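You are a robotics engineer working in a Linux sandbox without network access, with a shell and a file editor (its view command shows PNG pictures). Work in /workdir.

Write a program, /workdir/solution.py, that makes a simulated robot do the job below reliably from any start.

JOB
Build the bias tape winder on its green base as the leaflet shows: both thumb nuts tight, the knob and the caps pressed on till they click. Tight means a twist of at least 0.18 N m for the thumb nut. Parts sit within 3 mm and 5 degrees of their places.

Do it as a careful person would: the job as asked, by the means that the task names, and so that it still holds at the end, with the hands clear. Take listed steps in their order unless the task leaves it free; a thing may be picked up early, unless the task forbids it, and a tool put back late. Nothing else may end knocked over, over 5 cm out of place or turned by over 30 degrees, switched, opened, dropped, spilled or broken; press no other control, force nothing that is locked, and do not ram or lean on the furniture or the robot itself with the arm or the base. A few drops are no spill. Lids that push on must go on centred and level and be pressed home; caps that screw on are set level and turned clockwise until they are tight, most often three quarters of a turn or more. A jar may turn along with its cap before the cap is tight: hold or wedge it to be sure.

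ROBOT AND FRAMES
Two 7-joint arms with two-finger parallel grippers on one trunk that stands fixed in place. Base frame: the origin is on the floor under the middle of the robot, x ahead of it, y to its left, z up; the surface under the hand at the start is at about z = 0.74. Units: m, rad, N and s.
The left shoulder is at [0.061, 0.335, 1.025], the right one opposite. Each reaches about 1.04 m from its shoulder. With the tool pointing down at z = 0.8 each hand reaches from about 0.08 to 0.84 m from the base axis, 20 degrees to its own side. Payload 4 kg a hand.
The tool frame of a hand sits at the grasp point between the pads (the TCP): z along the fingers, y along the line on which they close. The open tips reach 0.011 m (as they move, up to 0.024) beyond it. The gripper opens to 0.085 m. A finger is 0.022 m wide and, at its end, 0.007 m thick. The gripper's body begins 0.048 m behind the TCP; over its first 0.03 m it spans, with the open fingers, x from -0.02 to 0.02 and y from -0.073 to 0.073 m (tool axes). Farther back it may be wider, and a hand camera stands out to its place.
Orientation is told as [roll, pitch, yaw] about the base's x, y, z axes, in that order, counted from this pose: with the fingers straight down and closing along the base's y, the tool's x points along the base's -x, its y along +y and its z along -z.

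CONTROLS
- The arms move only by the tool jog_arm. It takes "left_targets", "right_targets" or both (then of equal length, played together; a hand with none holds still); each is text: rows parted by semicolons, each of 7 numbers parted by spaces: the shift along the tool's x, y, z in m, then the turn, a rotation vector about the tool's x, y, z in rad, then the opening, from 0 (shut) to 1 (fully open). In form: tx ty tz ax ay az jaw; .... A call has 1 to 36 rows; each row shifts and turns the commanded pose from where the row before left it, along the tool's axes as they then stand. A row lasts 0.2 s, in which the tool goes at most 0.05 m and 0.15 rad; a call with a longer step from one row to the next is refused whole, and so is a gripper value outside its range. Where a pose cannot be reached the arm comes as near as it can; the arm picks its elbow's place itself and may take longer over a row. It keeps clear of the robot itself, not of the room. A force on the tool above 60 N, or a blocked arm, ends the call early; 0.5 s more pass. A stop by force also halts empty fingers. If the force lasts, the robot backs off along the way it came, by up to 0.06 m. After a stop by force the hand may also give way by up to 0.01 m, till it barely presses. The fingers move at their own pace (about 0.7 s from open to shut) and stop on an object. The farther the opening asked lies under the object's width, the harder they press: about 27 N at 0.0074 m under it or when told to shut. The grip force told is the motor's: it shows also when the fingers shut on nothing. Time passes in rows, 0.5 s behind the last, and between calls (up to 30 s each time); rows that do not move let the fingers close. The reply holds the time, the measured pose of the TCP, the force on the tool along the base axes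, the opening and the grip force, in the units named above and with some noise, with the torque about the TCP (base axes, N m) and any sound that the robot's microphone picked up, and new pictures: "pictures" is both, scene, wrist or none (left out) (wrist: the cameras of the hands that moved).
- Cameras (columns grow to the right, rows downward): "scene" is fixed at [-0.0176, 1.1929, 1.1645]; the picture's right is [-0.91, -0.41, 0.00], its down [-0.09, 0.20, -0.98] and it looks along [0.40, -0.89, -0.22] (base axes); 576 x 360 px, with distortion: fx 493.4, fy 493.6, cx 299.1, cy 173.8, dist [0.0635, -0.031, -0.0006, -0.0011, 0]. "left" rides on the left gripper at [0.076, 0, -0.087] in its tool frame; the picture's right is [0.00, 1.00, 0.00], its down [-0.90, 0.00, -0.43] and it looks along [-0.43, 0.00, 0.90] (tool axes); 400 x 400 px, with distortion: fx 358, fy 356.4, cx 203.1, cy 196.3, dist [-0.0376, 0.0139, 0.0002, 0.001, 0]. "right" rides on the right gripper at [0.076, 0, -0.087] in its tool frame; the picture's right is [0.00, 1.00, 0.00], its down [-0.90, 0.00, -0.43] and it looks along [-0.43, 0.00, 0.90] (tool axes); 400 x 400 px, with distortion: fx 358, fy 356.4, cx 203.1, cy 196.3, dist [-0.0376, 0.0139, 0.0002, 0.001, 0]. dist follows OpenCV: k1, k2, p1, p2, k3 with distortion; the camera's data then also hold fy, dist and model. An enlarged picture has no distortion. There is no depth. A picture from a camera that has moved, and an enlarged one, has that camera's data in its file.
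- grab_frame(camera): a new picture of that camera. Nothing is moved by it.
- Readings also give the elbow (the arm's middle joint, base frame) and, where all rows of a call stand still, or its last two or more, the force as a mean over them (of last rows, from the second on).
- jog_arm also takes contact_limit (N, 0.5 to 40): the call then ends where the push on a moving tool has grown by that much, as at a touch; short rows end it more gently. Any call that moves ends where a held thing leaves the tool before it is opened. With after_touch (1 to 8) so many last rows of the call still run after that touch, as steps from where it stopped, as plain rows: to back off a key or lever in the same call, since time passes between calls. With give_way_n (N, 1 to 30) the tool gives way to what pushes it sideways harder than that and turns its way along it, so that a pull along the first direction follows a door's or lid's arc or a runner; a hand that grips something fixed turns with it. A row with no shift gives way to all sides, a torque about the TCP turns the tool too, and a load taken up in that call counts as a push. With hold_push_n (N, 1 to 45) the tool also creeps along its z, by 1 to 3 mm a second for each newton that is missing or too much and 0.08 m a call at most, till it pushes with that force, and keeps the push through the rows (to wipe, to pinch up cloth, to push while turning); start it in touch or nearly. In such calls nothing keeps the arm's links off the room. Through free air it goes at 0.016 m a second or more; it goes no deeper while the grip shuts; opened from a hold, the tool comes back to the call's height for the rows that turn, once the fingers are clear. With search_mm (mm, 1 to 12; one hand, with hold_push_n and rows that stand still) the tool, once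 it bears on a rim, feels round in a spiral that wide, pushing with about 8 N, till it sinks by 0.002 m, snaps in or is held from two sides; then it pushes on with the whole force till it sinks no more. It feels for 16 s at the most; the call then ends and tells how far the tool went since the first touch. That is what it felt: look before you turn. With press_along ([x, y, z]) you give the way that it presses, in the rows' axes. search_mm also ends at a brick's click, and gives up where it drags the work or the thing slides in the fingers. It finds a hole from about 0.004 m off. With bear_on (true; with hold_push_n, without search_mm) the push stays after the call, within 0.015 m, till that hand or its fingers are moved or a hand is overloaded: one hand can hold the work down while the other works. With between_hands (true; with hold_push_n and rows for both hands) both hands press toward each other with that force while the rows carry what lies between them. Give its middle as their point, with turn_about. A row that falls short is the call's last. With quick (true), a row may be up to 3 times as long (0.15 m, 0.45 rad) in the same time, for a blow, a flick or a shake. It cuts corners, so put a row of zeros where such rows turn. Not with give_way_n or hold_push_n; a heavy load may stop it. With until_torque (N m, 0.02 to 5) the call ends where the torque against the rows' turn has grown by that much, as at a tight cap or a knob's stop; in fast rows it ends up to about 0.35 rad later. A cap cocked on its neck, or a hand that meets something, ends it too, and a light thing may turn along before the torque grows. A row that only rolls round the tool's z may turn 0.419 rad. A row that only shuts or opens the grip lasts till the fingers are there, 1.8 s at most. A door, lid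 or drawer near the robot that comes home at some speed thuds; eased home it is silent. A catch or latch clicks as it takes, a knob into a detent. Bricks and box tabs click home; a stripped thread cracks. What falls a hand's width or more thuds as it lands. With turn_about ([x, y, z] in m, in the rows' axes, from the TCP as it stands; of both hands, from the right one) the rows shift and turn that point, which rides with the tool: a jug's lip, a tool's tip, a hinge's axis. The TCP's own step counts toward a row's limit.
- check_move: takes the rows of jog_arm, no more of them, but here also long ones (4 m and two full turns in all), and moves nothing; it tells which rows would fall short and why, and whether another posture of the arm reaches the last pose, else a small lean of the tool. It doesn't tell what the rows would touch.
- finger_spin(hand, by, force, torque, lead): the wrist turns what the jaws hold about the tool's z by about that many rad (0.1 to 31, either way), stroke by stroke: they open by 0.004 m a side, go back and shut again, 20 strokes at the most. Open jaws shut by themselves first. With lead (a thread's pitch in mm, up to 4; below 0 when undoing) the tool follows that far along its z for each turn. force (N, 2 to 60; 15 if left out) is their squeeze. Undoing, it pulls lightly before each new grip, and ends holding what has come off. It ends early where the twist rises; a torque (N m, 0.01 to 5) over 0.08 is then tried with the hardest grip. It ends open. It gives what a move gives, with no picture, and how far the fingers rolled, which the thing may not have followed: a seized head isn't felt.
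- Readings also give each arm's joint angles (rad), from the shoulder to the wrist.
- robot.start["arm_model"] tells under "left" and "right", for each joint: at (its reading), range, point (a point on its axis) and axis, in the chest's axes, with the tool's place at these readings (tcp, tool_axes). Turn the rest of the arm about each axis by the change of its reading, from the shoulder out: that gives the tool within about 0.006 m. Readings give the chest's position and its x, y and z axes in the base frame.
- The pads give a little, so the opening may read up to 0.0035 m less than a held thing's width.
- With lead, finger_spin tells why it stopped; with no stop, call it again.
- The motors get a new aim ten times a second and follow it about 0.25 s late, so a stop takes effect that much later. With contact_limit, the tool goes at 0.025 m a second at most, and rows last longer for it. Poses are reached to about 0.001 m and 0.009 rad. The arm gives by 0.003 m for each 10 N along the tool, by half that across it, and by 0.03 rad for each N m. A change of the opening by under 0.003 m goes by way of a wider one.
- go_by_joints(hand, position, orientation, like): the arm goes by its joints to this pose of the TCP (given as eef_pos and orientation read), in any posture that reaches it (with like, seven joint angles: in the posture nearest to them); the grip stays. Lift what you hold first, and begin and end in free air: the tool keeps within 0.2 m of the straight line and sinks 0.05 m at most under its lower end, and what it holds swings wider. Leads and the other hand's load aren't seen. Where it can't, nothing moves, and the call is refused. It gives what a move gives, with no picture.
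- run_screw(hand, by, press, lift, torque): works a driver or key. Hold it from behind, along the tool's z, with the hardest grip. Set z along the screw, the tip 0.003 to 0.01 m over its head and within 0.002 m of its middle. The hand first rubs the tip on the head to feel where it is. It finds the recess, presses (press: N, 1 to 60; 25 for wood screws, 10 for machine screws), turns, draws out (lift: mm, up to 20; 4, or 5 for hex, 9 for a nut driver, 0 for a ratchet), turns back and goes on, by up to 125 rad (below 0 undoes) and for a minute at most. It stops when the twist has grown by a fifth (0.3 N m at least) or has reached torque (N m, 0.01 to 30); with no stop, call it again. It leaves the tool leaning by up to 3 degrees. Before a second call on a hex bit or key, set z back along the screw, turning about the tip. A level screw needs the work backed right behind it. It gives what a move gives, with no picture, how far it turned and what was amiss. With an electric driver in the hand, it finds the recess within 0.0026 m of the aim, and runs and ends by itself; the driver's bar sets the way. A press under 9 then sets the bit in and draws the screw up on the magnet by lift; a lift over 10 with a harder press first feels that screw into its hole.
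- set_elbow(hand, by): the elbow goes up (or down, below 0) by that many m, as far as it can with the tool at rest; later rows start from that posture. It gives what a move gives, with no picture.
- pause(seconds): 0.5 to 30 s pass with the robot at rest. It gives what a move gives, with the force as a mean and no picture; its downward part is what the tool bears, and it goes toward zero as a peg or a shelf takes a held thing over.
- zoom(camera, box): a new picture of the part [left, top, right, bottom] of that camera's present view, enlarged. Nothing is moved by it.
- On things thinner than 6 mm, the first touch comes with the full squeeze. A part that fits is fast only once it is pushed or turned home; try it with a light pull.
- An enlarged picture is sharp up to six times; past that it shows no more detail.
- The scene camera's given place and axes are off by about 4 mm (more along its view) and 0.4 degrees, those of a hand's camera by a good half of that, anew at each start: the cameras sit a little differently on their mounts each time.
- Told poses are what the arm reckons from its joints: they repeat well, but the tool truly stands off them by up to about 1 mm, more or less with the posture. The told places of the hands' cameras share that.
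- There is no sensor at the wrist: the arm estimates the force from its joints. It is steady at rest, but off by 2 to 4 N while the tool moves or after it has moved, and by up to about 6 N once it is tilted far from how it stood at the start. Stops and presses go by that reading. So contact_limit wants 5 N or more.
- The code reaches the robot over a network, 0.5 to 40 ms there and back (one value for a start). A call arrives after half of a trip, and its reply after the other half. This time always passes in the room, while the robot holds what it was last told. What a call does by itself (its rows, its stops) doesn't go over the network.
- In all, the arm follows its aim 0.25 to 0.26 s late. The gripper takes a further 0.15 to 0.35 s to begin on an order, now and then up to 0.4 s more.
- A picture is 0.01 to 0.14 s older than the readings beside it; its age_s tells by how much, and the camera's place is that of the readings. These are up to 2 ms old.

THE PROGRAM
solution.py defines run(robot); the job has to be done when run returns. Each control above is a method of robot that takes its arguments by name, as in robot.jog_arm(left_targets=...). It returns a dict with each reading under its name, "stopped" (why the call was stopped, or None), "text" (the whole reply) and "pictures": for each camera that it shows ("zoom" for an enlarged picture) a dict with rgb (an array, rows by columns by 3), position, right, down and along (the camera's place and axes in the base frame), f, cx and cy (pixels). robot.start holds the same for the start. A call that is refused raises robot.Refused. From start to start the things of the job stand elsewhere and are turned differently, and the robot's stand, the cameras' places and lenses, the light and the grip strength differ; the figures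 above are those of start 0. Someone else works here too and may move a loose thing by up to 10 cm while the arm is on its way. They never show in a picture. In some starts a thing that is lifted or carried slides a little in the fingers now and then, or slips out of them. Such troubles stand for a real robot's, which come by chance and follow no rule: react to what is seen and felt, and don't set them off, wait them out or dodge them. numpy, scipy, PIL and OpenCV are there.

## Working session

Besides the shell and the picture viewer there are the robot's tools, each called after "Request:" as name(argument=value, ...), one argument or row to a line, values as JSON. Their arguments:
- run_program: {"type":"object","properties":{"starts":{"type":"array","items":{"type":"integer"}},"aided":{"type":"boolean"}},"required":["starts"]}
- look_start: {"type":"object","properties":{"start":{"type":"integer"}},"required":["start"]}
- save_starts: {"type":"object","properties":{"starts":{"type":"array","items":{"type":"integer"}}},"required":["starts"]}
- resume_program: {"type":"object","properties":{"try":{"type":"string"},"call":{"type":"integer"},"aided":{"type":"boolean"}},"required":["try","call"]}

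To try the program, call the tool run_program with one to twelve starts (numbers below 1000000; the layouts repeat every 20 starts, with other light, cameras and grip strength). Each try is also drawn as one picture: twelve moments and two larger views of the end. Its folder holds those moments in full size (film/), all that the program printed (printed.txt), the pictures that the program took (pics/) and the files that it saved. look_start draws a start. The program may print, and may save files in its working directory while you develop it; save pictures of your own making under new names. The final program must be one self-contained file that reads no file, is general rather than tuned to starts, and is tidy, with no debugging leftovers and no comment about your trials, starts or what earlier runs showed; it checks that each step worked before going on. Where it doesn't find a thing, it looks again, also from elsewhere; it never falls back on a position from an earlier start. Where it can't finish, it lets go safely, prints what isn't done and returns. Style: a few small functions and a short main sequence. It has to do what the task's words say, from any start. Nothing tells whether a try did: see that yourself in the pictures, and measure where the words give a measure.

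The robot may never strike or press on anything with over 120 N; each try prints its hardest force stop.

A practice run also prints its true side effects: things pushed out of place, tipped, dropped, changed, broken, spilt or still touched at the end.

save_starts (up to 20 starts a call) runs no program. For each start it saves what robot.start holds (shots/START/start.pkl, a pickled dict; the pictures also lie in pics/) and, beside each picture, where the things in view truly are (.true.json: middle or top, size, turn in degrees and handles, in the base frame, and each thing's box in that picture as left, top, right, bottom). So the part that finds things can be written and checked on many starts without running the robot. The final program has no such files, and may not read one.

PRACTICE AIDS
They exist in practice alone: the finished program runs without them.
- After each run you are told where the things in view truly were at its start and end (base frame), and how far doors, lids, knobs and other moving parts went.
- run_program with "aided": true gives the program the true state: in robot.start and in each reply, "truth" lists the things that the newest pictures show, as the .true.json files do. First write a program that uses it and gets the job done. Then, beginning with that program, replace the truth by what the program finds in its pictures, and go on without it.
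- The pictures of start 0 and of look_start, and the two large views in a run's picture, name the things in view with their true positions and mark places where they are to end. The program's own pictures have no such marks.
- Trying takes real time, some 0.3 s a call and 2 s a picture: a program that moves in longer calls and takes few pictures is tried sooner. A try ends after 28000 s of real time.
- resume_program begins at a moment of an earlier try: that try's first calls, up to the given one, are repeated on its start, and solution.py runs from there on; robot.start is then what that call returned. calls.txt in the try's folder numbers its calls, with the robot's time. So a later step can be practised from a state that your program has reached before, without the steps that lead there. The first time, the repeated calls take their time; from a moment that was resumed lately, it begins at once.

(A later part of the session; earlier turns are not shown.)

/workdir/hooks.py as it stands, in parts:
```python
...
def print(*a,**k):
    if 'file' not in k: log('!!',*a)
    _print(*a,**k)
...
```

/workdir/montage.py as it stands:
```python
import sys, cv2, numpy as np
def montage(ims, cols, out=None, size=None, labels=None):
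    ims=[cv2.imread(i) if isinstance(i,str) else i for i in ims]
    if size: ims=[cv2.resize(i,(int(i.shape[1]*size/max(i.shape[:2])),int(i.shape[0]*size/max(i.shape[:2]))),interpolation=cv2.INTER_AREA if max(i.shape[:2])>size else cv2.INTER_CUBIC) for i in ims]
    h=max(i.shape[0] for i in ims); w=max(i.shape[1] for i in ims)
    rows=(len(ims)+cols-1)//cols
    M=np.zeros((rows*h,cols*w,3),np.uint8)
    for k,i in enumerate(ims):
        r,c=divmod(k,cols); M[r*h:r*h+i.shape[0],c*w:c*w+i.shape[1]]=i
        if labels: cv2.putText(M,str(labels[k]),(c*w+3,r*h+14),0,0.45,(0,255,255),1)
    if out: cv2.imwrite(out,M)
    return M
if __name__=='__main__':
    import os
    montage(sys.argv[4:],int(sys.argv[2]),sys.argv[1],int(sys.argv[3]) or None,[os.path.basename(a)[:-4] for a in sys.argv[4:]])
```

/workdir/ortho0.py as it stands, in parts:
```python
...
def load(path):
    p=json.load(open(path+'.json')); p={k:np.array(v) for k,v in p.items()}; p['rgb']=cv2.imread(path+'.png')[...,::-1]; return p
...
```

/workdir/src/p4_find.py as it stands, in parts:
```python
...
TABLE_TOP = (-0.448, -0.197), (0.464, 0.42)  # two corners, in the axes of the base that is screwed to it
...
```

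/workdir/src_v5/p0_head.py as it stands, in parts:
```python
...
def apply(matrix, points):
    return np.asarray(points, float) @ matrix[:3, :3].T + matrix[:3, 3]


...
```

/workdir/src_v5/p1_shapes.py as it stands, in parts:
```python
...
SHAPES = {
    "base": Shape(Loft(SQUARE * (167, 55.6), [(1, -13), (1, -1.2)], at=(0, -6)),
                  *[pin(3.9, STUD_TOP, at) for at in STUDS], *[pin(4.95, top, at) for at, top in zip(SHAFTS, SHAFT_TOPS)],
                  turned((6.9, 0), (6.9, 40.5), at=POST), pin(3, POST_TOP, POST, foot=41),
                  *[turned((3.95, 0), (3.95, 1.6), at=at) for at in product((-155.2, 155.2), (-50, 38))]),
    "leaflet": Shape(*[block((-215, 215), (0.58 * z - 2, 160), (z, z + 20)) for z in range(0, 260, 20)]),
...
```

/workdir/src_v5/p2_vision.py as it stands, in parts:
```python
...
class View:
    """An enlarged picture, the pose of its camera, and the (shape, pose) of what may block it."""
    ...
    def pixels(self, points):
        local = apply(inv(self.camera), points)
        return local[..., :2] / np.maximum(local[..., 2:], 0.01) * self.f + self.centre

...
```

View /workdir/v/a.png

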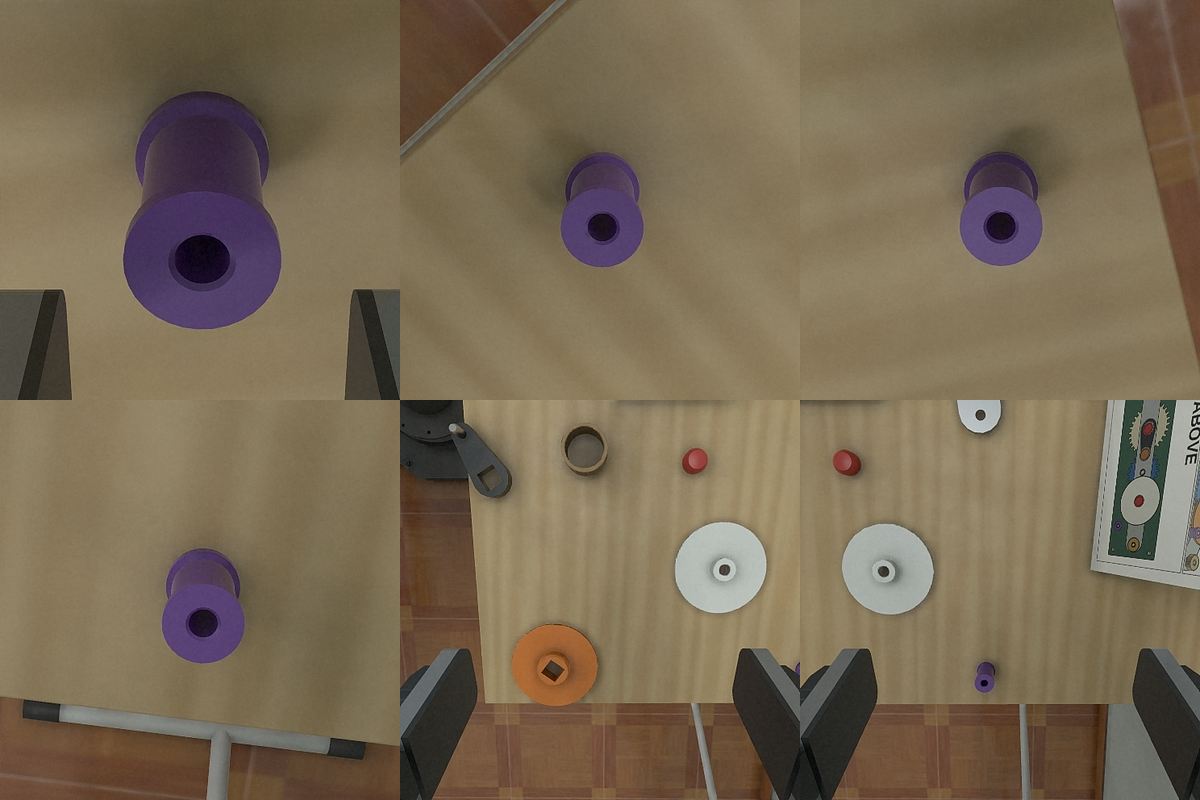

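View /workdir/v/leaflet.png

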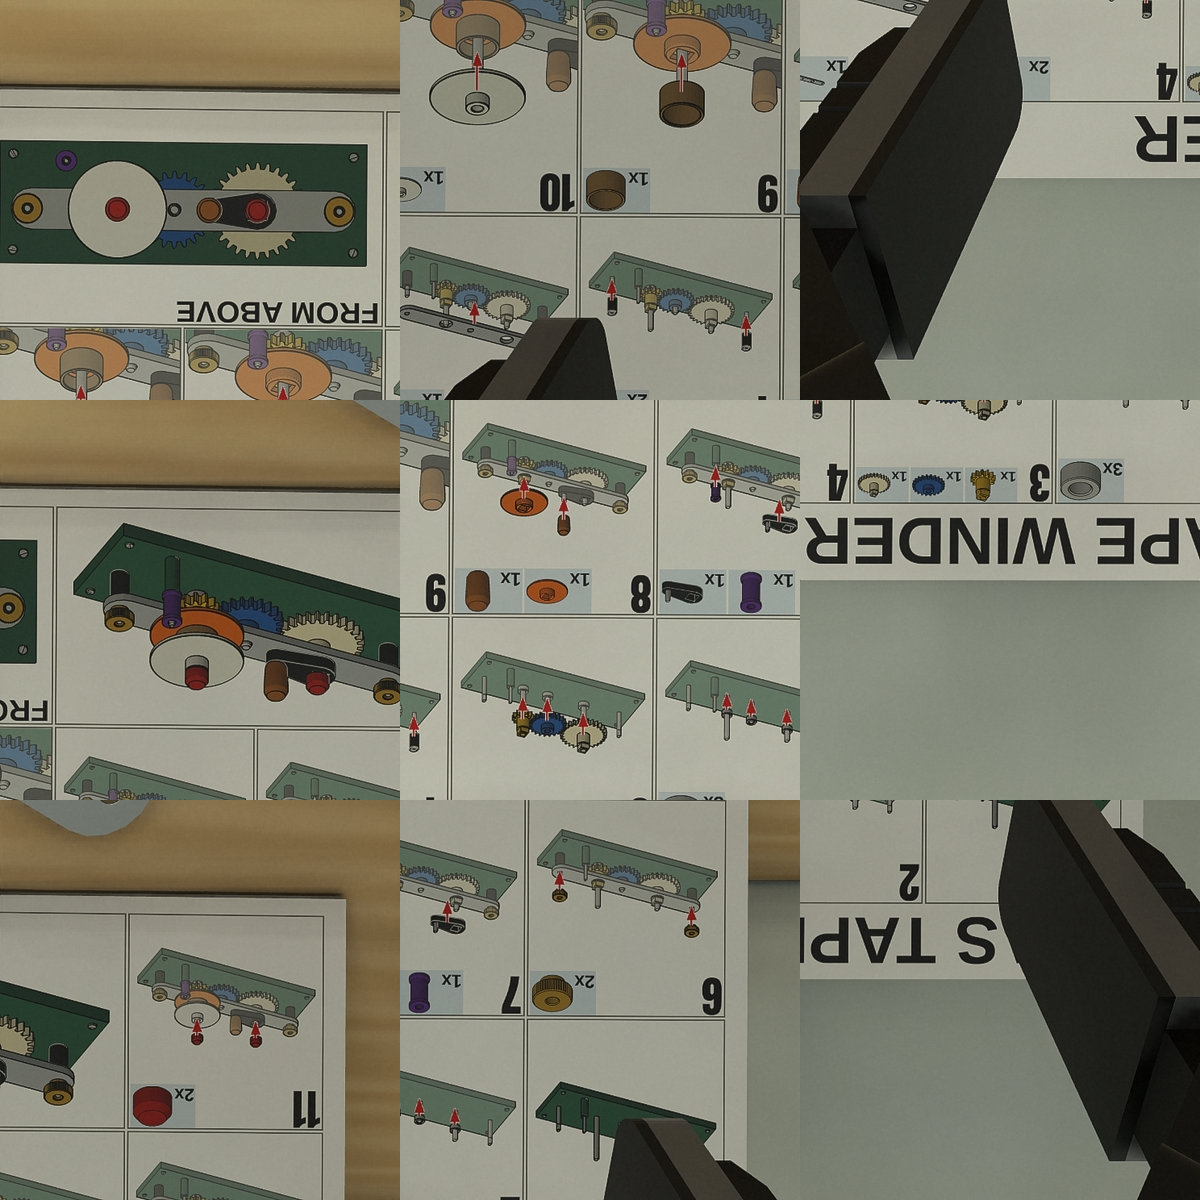

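```bash
cd /workdir && cat ortho0.py | head -20; ls runs/034_start138/pics | head -3; cat > t45.py <<'E'
from dev import *
ims=[]
for run in ('034_start138','034_start130','034_start141','034_start134','034_start132','034_start127'):
    s=int(run.split('start')[1]); kit=pickle.loads(next(iter(pickle.load(open(f'runs/{run}/states.pkl','rb')).values())))['things'][0][1]
    p=pickle.load(open(f'shots/{s%20}/start.pkl','rb'))['pictures']['scene']; print(s,p['position'],p.get('dist'))
    T=np.eye(4); T[:3,:3]=np.c_[p['right'],p['down'],p['along']]; T[:3,3]=p['position']; v=View(p,T,np.eye(4))
    c=v.pixels(apply(kit,(0.53,0.15,0.11))); k=3; im=cv2.resize(v.rgb[...,::-1],None,fx=k,fy=k,interpolation=cv2.INTER_CUBIC)
    for ring in SHAPES['furniture'].lofts[0].rings: cv2.polylines(im,[((v.pixels(apply(kit,ring))+.5)*k).astype(np.int32)],True,(0,255,0))
    (a,b),(c2,d)=TABLE_TOP; cv2.polylines(im,[((v.pixels(apply(kit,[(a,b,-.014),(a,d,-.014),(c2,d,-.014),(c2,b,-.014)]))+.5)*k).astype(np.int32)],True,(255,0,0))
    ims.append(cv2.getRectSubPix(im,(500,400),tuple(map(float,c*k))))
cv2.imwrite('v/a.png',np.vstack([np.hstack(ims[:3]),np.hstack(ims[3:])]))
E
python t45.py
```

```text
import pickle,numpy as np,cv2,json
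from montage import montage
def load(path):
    p=json.load(open(path+'.json')); p={k:np.array(v) for k,v in p.items()}; p['rgb']=cv2.imread(path+'.png')[...,::-1]; return p
def plane(p,o,ex,ey,half,res,grid=5):
    s=np.arange(-half,half,res); A,B=np.meshgrid(s,-s); P=np.array(o)+(A[...,None]*ex+B[...,None]*ey)*1e-3
    q=P-p['position']; z=q@p['along']
    im=cv2.remap(p['rgb'][...,::-1].copy(),(q@p['right']/z*p['f']+p['cx']).astype('f4'),(q@p['down']/z*p['f']+p['cy']).astype('f4'),cv2.INTER_CUBIC)
    im=(255*(im/255)**0.75).astype('u1')
    return im
def top(p,o,half,res): return plane(p,o,np.array([1,0,0]),np.array([0,1,0]),half,res)
def side(p,o,half,res):
    d=np.array(o)-p['position']; d[2]=0; d/=np.linalg.norm(d); return plane(p,o,np.cross(d,[0,0,1]),np.array([0,0,1]),half,res)
000_left.json
000_left.png
000_right.json
138 [ 0.09 -0.96  1.16] [ 0.06 -0.03 -0.   -0.    0.  ]
130 [0.08 0.76 1.17] [ 0.06 -0.03 -0.   -0.    0.  ]
141 [ 0.11 -0.9   1.26] [ 0.06 -0.03 -0.   -0.    0.  ]
134 [0.03 0.78 1.23] [ 0.06 -0.03 -0.   -0.    0.  ]
132 [-0.06  0.79  1.17] [ 0.06 -0.03 -0.   -0.    0.  ]
127 [-0.02  0.88  1.16] [ 0.06 -0.03 -0.   -0.    0.  ]
```

View /workdir/v/a.png

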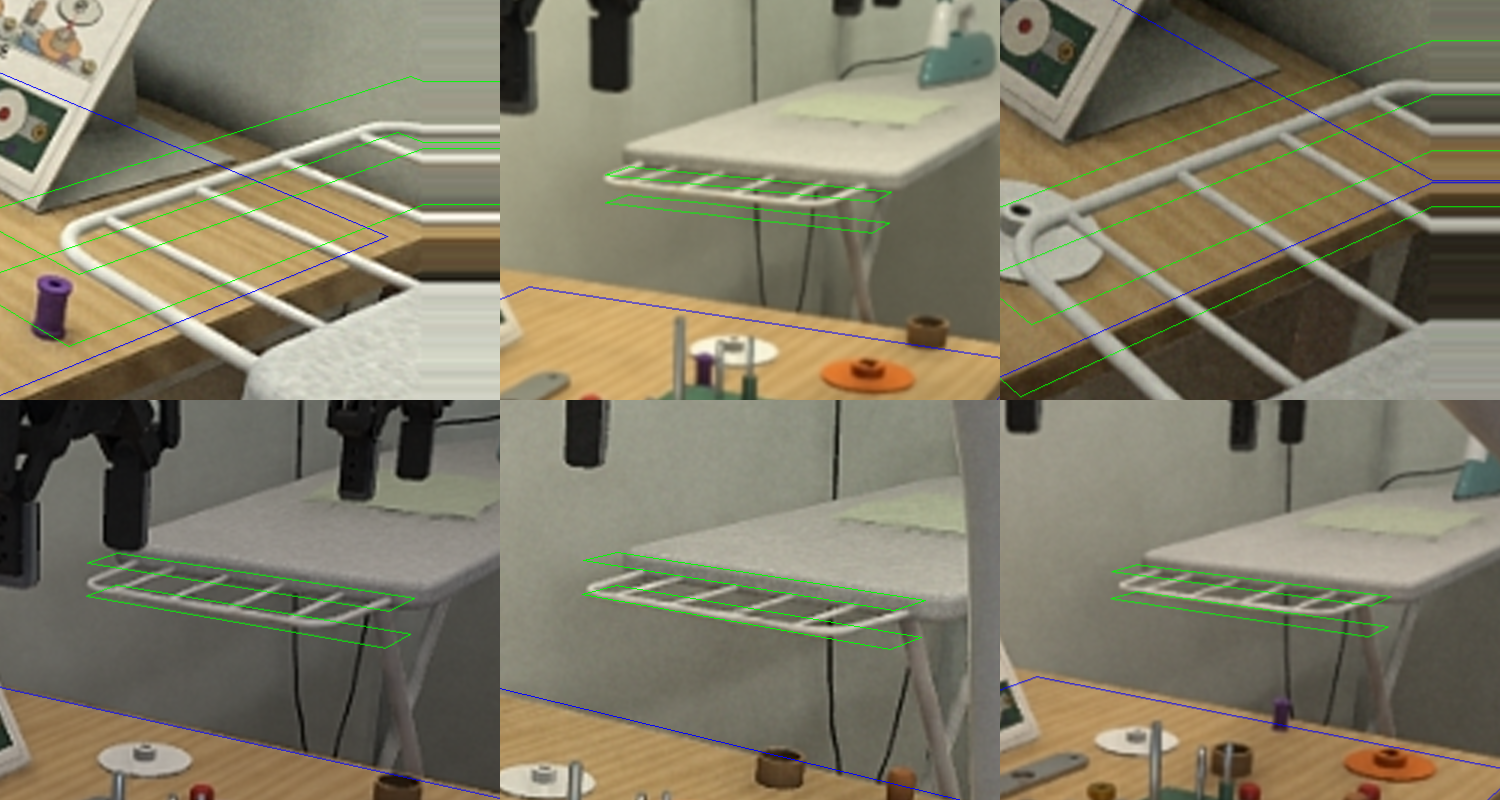

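```bash
cd /workdir && wc -l src/p*.py && cat src/p0*.py src/p1*.py src/p2*.py
```

```text
   83 src/p0_head.py
  169 src/p1_shapes.py
  186 src/p2_vision.py
  108 src/p3_parts.py
  183 src/p4_find.py
  200 src/p5_arm.py
  182 src/p6_plan.py
  477 src/p7_task.py
 1588 total
"""Builds the bias tape winder on its green base, in the order of the leaflet.

Every part has a small shape model. Fitting its edges to the hand cameras' pictures tells
where it lies, how it sits in the fingers and whether it has gone to its place.
Poses are 4 x 4 matrices. Lengths are in m, except in the shape tables, which are in mm.
"""
import re
from dataclasses import dataclass
from functools import cache, cached_property
from itertools import islice, product

import cv2
import numpy as np
from numpy.linalg import inv, norm
from scipy.spatial.transform import Rotation

MM = 0.001
TURN = 2 * np.pi
TABLE_Z = 0.74
BASE_Z = TABLE_Z + 0.014


class Trouble(Exception):
    """A step did not work out."""


class Lost(Exception):
    """A part is not where it was thought to be."""


# ---------------------------------------------------------------- poses

def pose(x=0.0, y=0.0, z=0.0, roll=0.0, pitch=0.0, yaw=0.0):
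    matrix = np.eye(4)
    matrix[:3, :3] = Rotation.from_euler("xyz", [roll, pitch, yaw]).as_matrix()
    matrix[:3, 3] = x, y, z
    return matrix


def apply(matrix, points):
    return np.asarray(points, float) @ matrix[:3, :3].T + matrix[:3, 3]


def nudged(matrix, shift=(0, 0, 0), turn=(0, 0, 0)):
    """The pose shifted, and turned about its own origin, both along the outer axes."""
    result = matrix.copy()
    result[:3, :3] = Rotation.from_rotvec(turn).as_matrix() @ matrix[:3, :3]
    result[:3, 3] += shift
    return result


def raised(matrix, by):
    return nudged(matrix, (0, 0, by))


def at_height(matrix, z):
    return raised(matrix, z - matrix[2, 3])


def yaw_of(matrix):
    return np.arctan2(matrix[1, 0], matrix[0, 0])


def tilt_of(matrix):
    return np.arccos(np.clip(matrix[2, 2], -1, 1))


def turn_of(matrix):
    return Rotation.from_matrix(matrix[:3, :3]).as_rotvec()


def apart(a, b):
    return norm(a[:3, 3] - b[:3, 3])


def wrapped(angle, period=TURN):
    return (angle + period / 2) % period - period / 2


def unit(vectors):
    return vectors / (norm(vectors, axis=-1, keepdims=True) + 1e-12)


# ---------------------------------------------------------------- shapes

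def polygon(corners):
    angles = np.arange(corners) * TURN / corners
    return np.c_[np.cos(angles), np.sin(angles)]


def toothed(teeth):
    """The outline of a module 3 gear with a tooth on its x axis."""
    flank = np.array([-3.7 - 2.3j, -1.6 - 2.05j, 0 - 1.85j, 2.4 - 0.8j]) + 1.5 * teeth
    rim = np.outer(np.exp(1j * TURN * np.arange(teeth) / teeth), np.r_[flank, flank[::-1].conj()]).ravel()
    return np.c_[rim.real, rim.imag]


def link(x0, radius0, x1, radius1):
    """The outline round two discs on the x axis."""
    ends = np.r_[polygon(16) * radius0 + (x0, 0), polygon(16) * radius1 + (x1, 0)]
    return cv2.convexHull(ends.astype(np.float32))[:, 0].astype(float)


def spread(loop, count):
    """Evenly spaced points on a closed line, and the line's direction at each."""
    sides = np.roll(loop, -1, axis=0) - loop
    starts = np.r_[0, np.cumsum(norm(sides, axis=1))]
    way = (np.arange(count) + 0.5) * starts[-1] / count
    side = np.searchsorted(starts, way) - 1
    along = unit(sides[side])
    return loop[side] + along * (way - starts[side])[:, None], along


class Loft:
    """A solid or a hole: an outline that is scaled by a profile of (scale, z), from the foot up."""

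    def __init__(self, outline, profile, at=(0, 0), hole=False):
        self.scales, self.heights = np.array(profile, float).T * MM
        self.at, self.hole = np.array(at) * MM, hole
        self.rings = np.array([np.c_[outline * scale + self.at, np.full(len(outline), z)]
                               for scale, z in zip(self.scales, self.heights)])
        self.low, self.high = self.rings.min((0, 1)) - MM, self.rings.max((0, 1)) + MM
        rim = spread(outline, 2000)[0]
        self.radii = np.interp(np.linspace(-np.pi, np.pi, 1441), np.arctan2(rim[:, 1], rim[:, 0]),
                               norm(rim, axis=1), period=TURN)

    def holds(self, points, margin):
        """Which points lie more than margin inside."""
        result = np.all((points > self.low) & (points < self.high), axis=-1)
        flat, z = points[result][:, :2] - self.at, points[result][:, 2]
        scales = [np.interp(z + side * margin, self.heights, self.scales, -1, -1) for side in (-1, 1)]
        scale = np.minimum(*scales) if margin > 0 else np.maximum(*scales)
        radius = self.radii[np.rint(np.arctan2(flat[:, 1], flat[:, 0]) * 1440 / TURN).astype(int) + 720]
        result[result] = norm(flat, axis=1) < radius * scale - margin
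        return result

    def rims(self):
        for ring in self.rings:
            length = norm(np.roll(ring, 1, axis=0) - ring, axis=1).sum()
            yield spread(ring, int(np.clip(length / (1.5 * MM), 20, 201)))

    def flanks(self, eye):
        """Points and directions on the lines where the side turns away from the eye."""
        for foot, top in zip(self.rings, self.rings[1:]):
            count = int((top[0, 2] - foot[0, 2]) / (1.5 * MM))
            facing = (np.cross(np.roll(foot, -1, axis=0) - foot, top - foot) * (eye - foot)).sum(1) > 0
            for i in np.flatnonzero(facing != np.roll(facing, 1)) if count else ():
                steps = (np.arange(count)[:, None] + 0.5) / count
                yield foot[i] + steps * (top[i] - foot[i]), np.tile(unit(top[i] - foot[i]), (count, 1))


class Shape:
    """Solids less holes. A part's origin is in the middle of its foot. Smooth sides show only their outline."""

    RAY = np.r_[np.geomspace(0.6, 30, 30), np.arange(34, 130, 4)] * MM

    def __init__(self, *lofts, smooth=False):
        self.lofts, self.smooth = sorted(lofts, key=lambda loft: loft.hole), smooth
        self.rims = [rim for loft in lofts for rim in loft.rims()]
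        self.corners = np.concatenate([points for points, _ in self.rims])
        self.low, self.high = self.corners.min(0), self.corners.max(0)
        self.box = np.c_[self.low, self.high][None]
        self.middle, self.size = (self.low + self.high) / 2, self.high - self.low
        self.radius = norm(self.corners - self.middle, axis=1).max()
        grid = np.random.default_rng(0).uniform(self.low, self.high, (3000, 3))
        self.body = grid[self.holds(grid, 0.5 * MM)][:300]
        walls = [np.linspace(foot, top, int((top - foot)[0, 2] / (4 * MM)) + 1).reshape(-1, 3)
                 for loft in lofts for foot, top in zip(loft.rings, loft.rings[1:])]
        cloud = np.concatenate([self.corners, *walls])
        self.cloud = cloud[np.unique(cloud // (4 * MM), axis=0, return_index=True)[1]]

    def holds(self, points, margin=0.2 * MM):
        inside = np.zeros(points.shape[:-1], bool)
        for loft in self.lofts:
            inside = inside & ~loft.holds(points, -margin) if loft.hole else inside | loft.holds(points, margin)
        return inside

    def hides(self, points, eye):
        rays = points[:, None] + unit(eye - points)[:, None] * self.RAY[:, None]
        return self.holds(rays).any(1)

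    def edges(self, eye):
        """Points and directions on the edges that the eye sees."""
        lines = self.rims + [line for loft in self.lofts for line in loft.flanks(eye)]
        points, along = map(np.concatenate, zip(*lines))
        seen = ~self.hides(points, eye) & ~self.holds(points)
        if self.smooth:
            on_ends = np.abs(points[:, 2] - self.middle[2]) > self.size[2] / 2 - MM
            seen &= on_ends | ~self.hides(points, 2 * points - eye)
        return points[seen], along[seen]


ROUND = polygon(48)
SQUARE = np.array([(1, 1), (-1, 1), (-1, -1), (1, -1)], float)


def turned(*profile, at=(0, 0)):
    return Loft(ROUND, profile, at)


def bore(radius, top, chamfer=0.0, at=(0, 0), outline=ROUND):
    mouth = [(radius, top - chamfer)] if chamfer else []
    return Loft(outline, [(radius, 0), *mouth, (radius + chamfer, top)], at, hole=True)


def block(x, y, z):
    """A box between the given limits."""
    return Loft(SQUARE * (np.ptp(x) / 2, np.ptp(y) / 2), [(1, z[0]), (1, z[1])], (np.mean(x), np.mean(y)))


def gear(teeth, *hub):
    return Shape(Loft(toothed(teeth), [(1, 0), (1, 10)]), *hub)


def pin(radius, top, at, foot=0):
    return turned((radius, foot), (radius, top - 1.5), (radius - 1, top), at=at)


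SQUARE_HUB = turned((11.9, 10), (11.9, 32.6)), Loft(SQUARE, [(8.3, 33), (8.3, 43.5), (6.8, 45)]), bore(5.25, 45)
STUDS, STUD_TOP = [(-142.6, 0), (142.2, 0)], 55.3
SHAFTS, SHAFT_TOPS = [(-67.8, 0), (8.1, 0), (60.1, 0)], (67.3, 45.3, 99.3)
POST, POST_TOP = (107.1, -44), 76.2
CRANK_PIN = (44, 0)

SHAPES = {
    "base": Shape(Loft(SQUARE * (167, 55.6), [(1, -13), (1, -1.2)], at=(0, -6)),
                  *[pin(3.9, STUD_TOP, at) for at in STUDS], *[pin(4.95, top, at) for at, top in zip(SHAFTS, SHAFT_TOPS)],
                  turned((6.9, 0), (6.9, 40.5), at=POST), pin(3, POST_TOP, POST, foot=41),
                  *[turned((3.95, 0), (3.95, 1.6), at=at) for at in product((-155.2, 155.2), (-50, 38))]),
    "leaflet": Shape(*[block((-215, 215), (0.58 * z - 2, 160), (z, z + 20)) for z in range(0, 260, 20)]),
    "furniture": Shape(block((500, 560), (-10, 330), (95, 130)), block((-540, -480), (-200, 400), (40, 70))),
    "square hub": Shape(*SQUARE_HUB),
    "thrust collar": Shape(turned((10, 0.5), (10, 9.5), (9.5, 10)), bore(5.35, 10, 0.65)),
    "large gear": gear(28, *SQUARE_HUB),
    "idler gear": gear(22, turned((11.9, 10), (11.9, 21.6), (11.5, 22)), bore(5.25, 22)),
    "small gear": gear(12, *SQUARE_HUB),
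    "bridge pillar": Shape(turned((8.65, 0), (8.65, 33)), bore(4.25, 33, 0.65)),
    "bridge plate": Shape(Loft(link(-138.5, 19, 138.5, 19), [(1, 0), (1, 8)]),
                          *[bore(radius, 8, at=at) for radius, at in zip((4.3, 4.3, 12.4, 5.6, 12.4), STUDS + SHAFTS)]),
    "thumb nut": Shape(turned((8.4, 0), (8.4, 6), (13.1, 6), (13.7, 7), (13.7, 15), (13, 16)), bore(4.3, 16, 0.7)),
    "guide roller": Shape(turned((9.5, 0), (9.5, 2.9), (8, 4.7), (8, 27.3), (9.5, 29.1), (9.5, 32)), bore(3.3, 32, 0.5)),
    "crank arm": Shape(Loft(link(0, 17, 44, 10), [(1, 0), (1, 12.8)]), bore(8.7, 12.8, outline=SQUARE),
                       pin(3.95, 33, CRANK_PIN, foot=12.8)),
    "lower reel flange": Shape(turned((45, 0), (45, 3.5), (16.4, 3.5), (16.4, 14.5), (14.9, 16)),
                               bore(8.7, 16, outline=SQUARE)),
    "reel core": Shape(turned((20.3, 0.4), (20.3, 24.6), (19.9, 25)), bore(16.9, 25, 0.65)),
    "upper reel flange": Shape(turned((45, 0), (45, 3.5), (11, 3.5), (11, 15.5), (10.5, 16)), bore(5.3, 16, 0.5)),
    "knob": Shape(turned((9.4, 0), (10.6, 3.5), (11.6, 30), (9, 35)), bore(4.5, 20), smooth=True),
    "cap": Shape(turned((10, 0), (10.9, 1.2), (10.9, 12), (7.9, 16)), bore(5.4, 11), smooth=True),
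}


# ---------------------------------------------------------------- pictures

class View:
    """An enlarged picture, the pose of its camera, and the (shape, pose) of what may block it."""

    def __init__(self, picture, told, mount, screens=()):
        self.told, self.camera, self.screens = told, told @ mount, list(screens)
        self.f, self.centre = picture["f"], np.array([picture["cx"], picture["cy"]])
        self.rgb = picture["rgb"]
        self.tones, self.grains = np.log(self.rgb.astype(np.float32) + 20), {}

    def pixels(self, points):
        local = apply(inv(self.camera), points)
        return local[..., :2] / np.maximum(local[..., 2:], 0.01) * self.f + self.centre

    def on_level(self, pixels, z):
        """Where the rays through the pixels meet the level plane at z."""
        flat = (pixels - self.centre) / self.f
        rays = flat @ self.camera[:3, :2].T + self.camera[:3, 2]
        return self.camera[:3, 3] + rays * (z - self.camera[2, 3]) / np.minimum(rays[..., 2:], -0.01)

    def pixel_size(self, point):
        return apply(inv(self.camera), point)[2] / self.f

    @staticmethod
    def sample(image, pixels):
        return cv2.remap(image, pixels.astype(np.float32), None, cv2.INTER_LINEAR, borderMode=cv2.BORDER_REPLICATE)

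    def sees(self, points):
        pixels = self.pixels(points)
        seen = np.all((pixels > 2) & (pixels < np.array(self.rgb.shape[1::-1]) - 3), axis=1)
        for shape, place in self.screens:
            back = inv(place)
            seen[seen] = ~shape.hides(apply(back, points[seen]), apply(back, self.camera[:3, 3]))
        return seen

    def edges(self, shape, place):
        """The shape's edge points in view, with the directions along and across each edge."""
        eye = self.camera[:3, 3]
        points, along = shape.edges(apply(inv(place), eye))
        points, along = apply(place, points), along @ place[:3, :3].T
        seen = self.sees(points)
        return points[seen], along[seen], unit(np.cross(along, points - eye))[seen]

    @cached_property
    def tints(self):
        """Brightness, redness and blueness of each pixel, counted from the commonest warm tint: the table's."""
        tints = cv2.transform(cv2.GaussianBlur(self.tones, (0, 0), 1), np.array([[1 / 3] * 3, [1, -1, 0], [0, -1, 1]]))
        some = tints[::14, ::14].reshape(-1, 3)
        warmth = some[:, 1] - some[:, 2]
        warm = some[warmth >= np.median(warmth)]
        alike = np.exp(-(((warm[:, None] - warm) / (0.3, 0.04, 0.07)) ** 2).sum(2))
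        return tints - np.average(warm, axis=0, weights=alike[alike.sum(1).argmax()]).astype(np.float32)

    def grain(self, blur):
        """The edge in each pixel, as a vector at twice its angle, in units of the picture's noise."""
        blur = round(max(blur, 0.8), 1)
        if blur not in self.grains:
            tones = cv2.GaussianBlur(self.tones, (0, 0), blur)
            dx, dy = cv2.Scharr(tones, -1, 1, 0), cv2.Scharr(tones, -1, 0, 1)
            parts = [cv2.transform(part, np.ones((1, 3))) for part in (dx * dx - dy * dy, 2 * dx * dy)]
            self.grains[blur] = cv2.merge(parts) / (np.median(cv2.magnitude(*parts)[::3, ::3]) + 1e-6)
        return self.grains[blur]

    def normals(self, points, along):
        """The directions that the grain has on edges that run along these lines."""
        way = unit(self.pixels(points + along * 0.1 * MM) - self.pixels(points))
        return np.c_[way[:, 1] ** 2 - way[:, 0] ** 2, -2 * way[:, 0] * way[:, 1]][:, None]

    def edge_offsets(self, points, along, across, span):
        """How far across from each point the picture has an edge, and how clear it is (0 to 1)."""
        pixel = self.pixel_size(points.mean(0))
        span = max(span, 1.2 * pixel)
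        offsets = np.linspace(-2.5, 2.5, 31) * span
        grain = self.sample(self.grain(span / pixel / 4), self.pixels(points[:, None] + across[:, None] * offsets[:, None]))
        slope = np.sqrt(np.maximum(3 * (grain * self.normals(points, along)).sum(2) - 2 * norm(grain, axis=2), 0))
        left, mid, right = slope[:, :-2], slope[:, 1:-1], slope[:, 2:]
        clear = mid ** 2 / (mid ** 2 + 3 * mid + 30) * ((mid >= left) & (mid > right))
        best = np.arange(len(points)), np.argmax(clear * np.exp(-0.5 * (offsets[1:-1] / span) ** 2), axis=1)
        near = np.exp(-0.5 * ((offsets - offsets[1:-1][best[1], None]) / max(1.5 * pixel, span / 3)) ** 2) * slope ** 4
        return near @ offsets / (near.sum(1) + 1e-9), clear[best]

    def evidence(self, shape, place, shifts=np.zeros((1, 3)), tolerance=0.25 * MM):
        """How well the shape's edges show (0 to 1) for each shift of its pose, and how many edge points are in view."""
        points, along, _ = self.edges(shape, place)
        count = len(points)
        if count < 12:
            return np.zeros(len(shifts)), count
        points, along = points[::count // 250 + 1], along[::count // 250 + 1]
        middle = points.mean(0)
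        pixels = self.pixels(points)[:, None] + self.pixels(middle + shifts) - self.pixels(middle)
        grain = self.sample(self.grain(tolerance / self.pixel_size(middle)), pixels)
        size = cv2.magnitude(*cv2.split(grain))
        return (np.maximum(2 * (grain * self.normals(points, along)).sum(2) - size, 0) / (size + 20)).mean(0), count

    def agreement(self, shape, place):
        return self.evidence(shape, place)[0][0]

    def support(self, shape, place, *options):
        """How many edge points show, beyond what shows by chance."""
        shares, count = self.evidence(shape, place, *options)
        return (shares - 0.25) * count


def level_shifts(reach, pitch):
    steps = np.arange(-int(reach / pitch), int(reach / pitch) + 1) * pitch
    return np.array([(x, y, 0) for x, y in product(steps, steps) if np.hypot(x, y) <= reach])


def search(view, shape, guesses, reach, pitch=0.7 * MM):
    """The pose that agrees best with the view, among the guesses shifted level by up to reach."""
    shifts = level_shifts(reach, pitch)
    scores = np.array([view.evidence(shape, guess, shifts, pitch * 0.6)[0] for guess in guesses])
    guess, shift = np.unravel_index(scores.argmax(), scores.shape)
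    return nudged(guesses[guess], shifts[shift])


def triangulate(views, shape, guesses, reach):
    """The guess that the views support best, shifted to where their lines of sight to it meet."""
    shifts = level_shifts(reach, 1.2 * MM)
    scores = np.array([[view.support(shape, guess, shifts, 0.7 * MM) for view in views] for guess in guesses])
    best = scores.max(2).sum(1).argmax()
    eyes = np.array([view.camera[:3, 3] for view in views]) - apply(guesses[best], shape.middle)
    across = [np.eye(3) - np.outer(ray, ray) for ray in unit(shifts[scores[best].argmax(1)] - eyes)]
    return nudged(guesses[best], np.linalg.solve(sum(across), sum(map(np.dot, across, eyes))))


def robust_step(rows, offsets, weights, span, drift, leeway):
    """The least-squares step that meets the offsets, ignoring outliers and staying within leeway."""
    step = np.zeros(len(leeway))
    for scale in (1.0, 0.6, 0.4, 0.4):
        trust = weights / (1 + ((offsets - rows @ step) / (span * scale)) ** 2) ** 2 / (0.5 * MM) ** 2
        step = np.linalg.solve((rows.T * trust) @ rows + np.diag(leeway ** -2.0),
                               (rows.T * trust) @ offsets - drift / leeway ** 2)
    return step


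# Leeways: how far a pose may be shifted along, and turned about, each axis.
ON_LEVEL = np.array([0.01, 0.01, 1e-5, 1e-5, 1e-5, 0.2])
ON_ANY_LEVEL = np.array([0.01, 0.01, 0.01, 1e-5, 1e-5, 0.2])
ANYHOW = np.array([0.01, 0.01, 0.01, 0.2, 0.2, 0.2])
IN_HAND = np.array([0.001, 0.0005, 0.004, 0.002, 0.1, 0.1])
ON_PIN = np.array([0.0005, 0.0005, 0.003, 0.01, 0.01, 0.2])
FROM_AFAR = (2.5, 2, 1.5, 1, 0.7, 0.4, 0.25)  # how far off an edge is looked for, round by round (mm)


def fit(views, shape, guess, leeway=ON_LEVEL, spans=(1.5, 0.8, 0.4, 0.25), frame=np.eye(4)):
    """The pose at which the shape's edges lie on those of the views, within a leeway along the frame's axes."""
    place, axes = guess, frame[:3, :3]
    for span in np.array(spans) * MM:
        found = []
        for view in views:
            points, along, across = view.edges(shape, place)
            if len(points):
                rows = np.c_[across @ axes, np.cross(points - place[:3, 3], across) @ axes]
                found.append((rows, *view.edge_offsets(points, along, across, span)))
        if found:
            drift = np.r_[(place - guess)[:3, 3] @ axes, turn_of(place @ inv(guess)) @ axes]
            step = robust_step(*map(np.concatenate, zip(*found)), span, drift, leeway)
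            place = nudged(place, axes @ step[:3], axes @ step[3:])
    return place


def fit_mount(views, shape, place, spans=(12, 2, 1.5, 1, 0.7, 0.5, 0.4, 0.3)):
    """How the camera truly sits on its mount, and the pose of a shape seen from several sides."""
    mount = np.eye(4)
    leeway = np.r_[ON_LEVEL, [0.002] * 3, [0.004] * 3]
    for span in np.array(spans) * MM:
        found = []
        for view in views:
            view.camera = view.told @ mount
            points, along, across = view.edges(shape, place)
            axes, eye = view.told[:3, :3], view.camera[:3, 3]
            rows = np.c_[across, np.cross(points - place[:3, 3], across),
                         -across @ axes, -np.cross(points - eye, across) @ axes]
            if span > 5 * MM:
                shift = (search(view, shape, [place], span, 1.2 * MM) - place)[:3, 3]
                found.append((rows, across @ shift, np.full(len(rows), 0.01)))
            elif len(rows):
                found.append((rows, *view.edge_offsets(points, along, across, span)))
        drift = np.r_[np.zeros(6), mount[:3, 3], turn_of(mount)]
        step = robust_step(*map(np.concatenate, zip(*found)), span, drift, leeway)
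        place, mount = nudged(place, step[:3], step[3:6]), nudged(mount, step[6:9], step[9:])
    return mount, place
```

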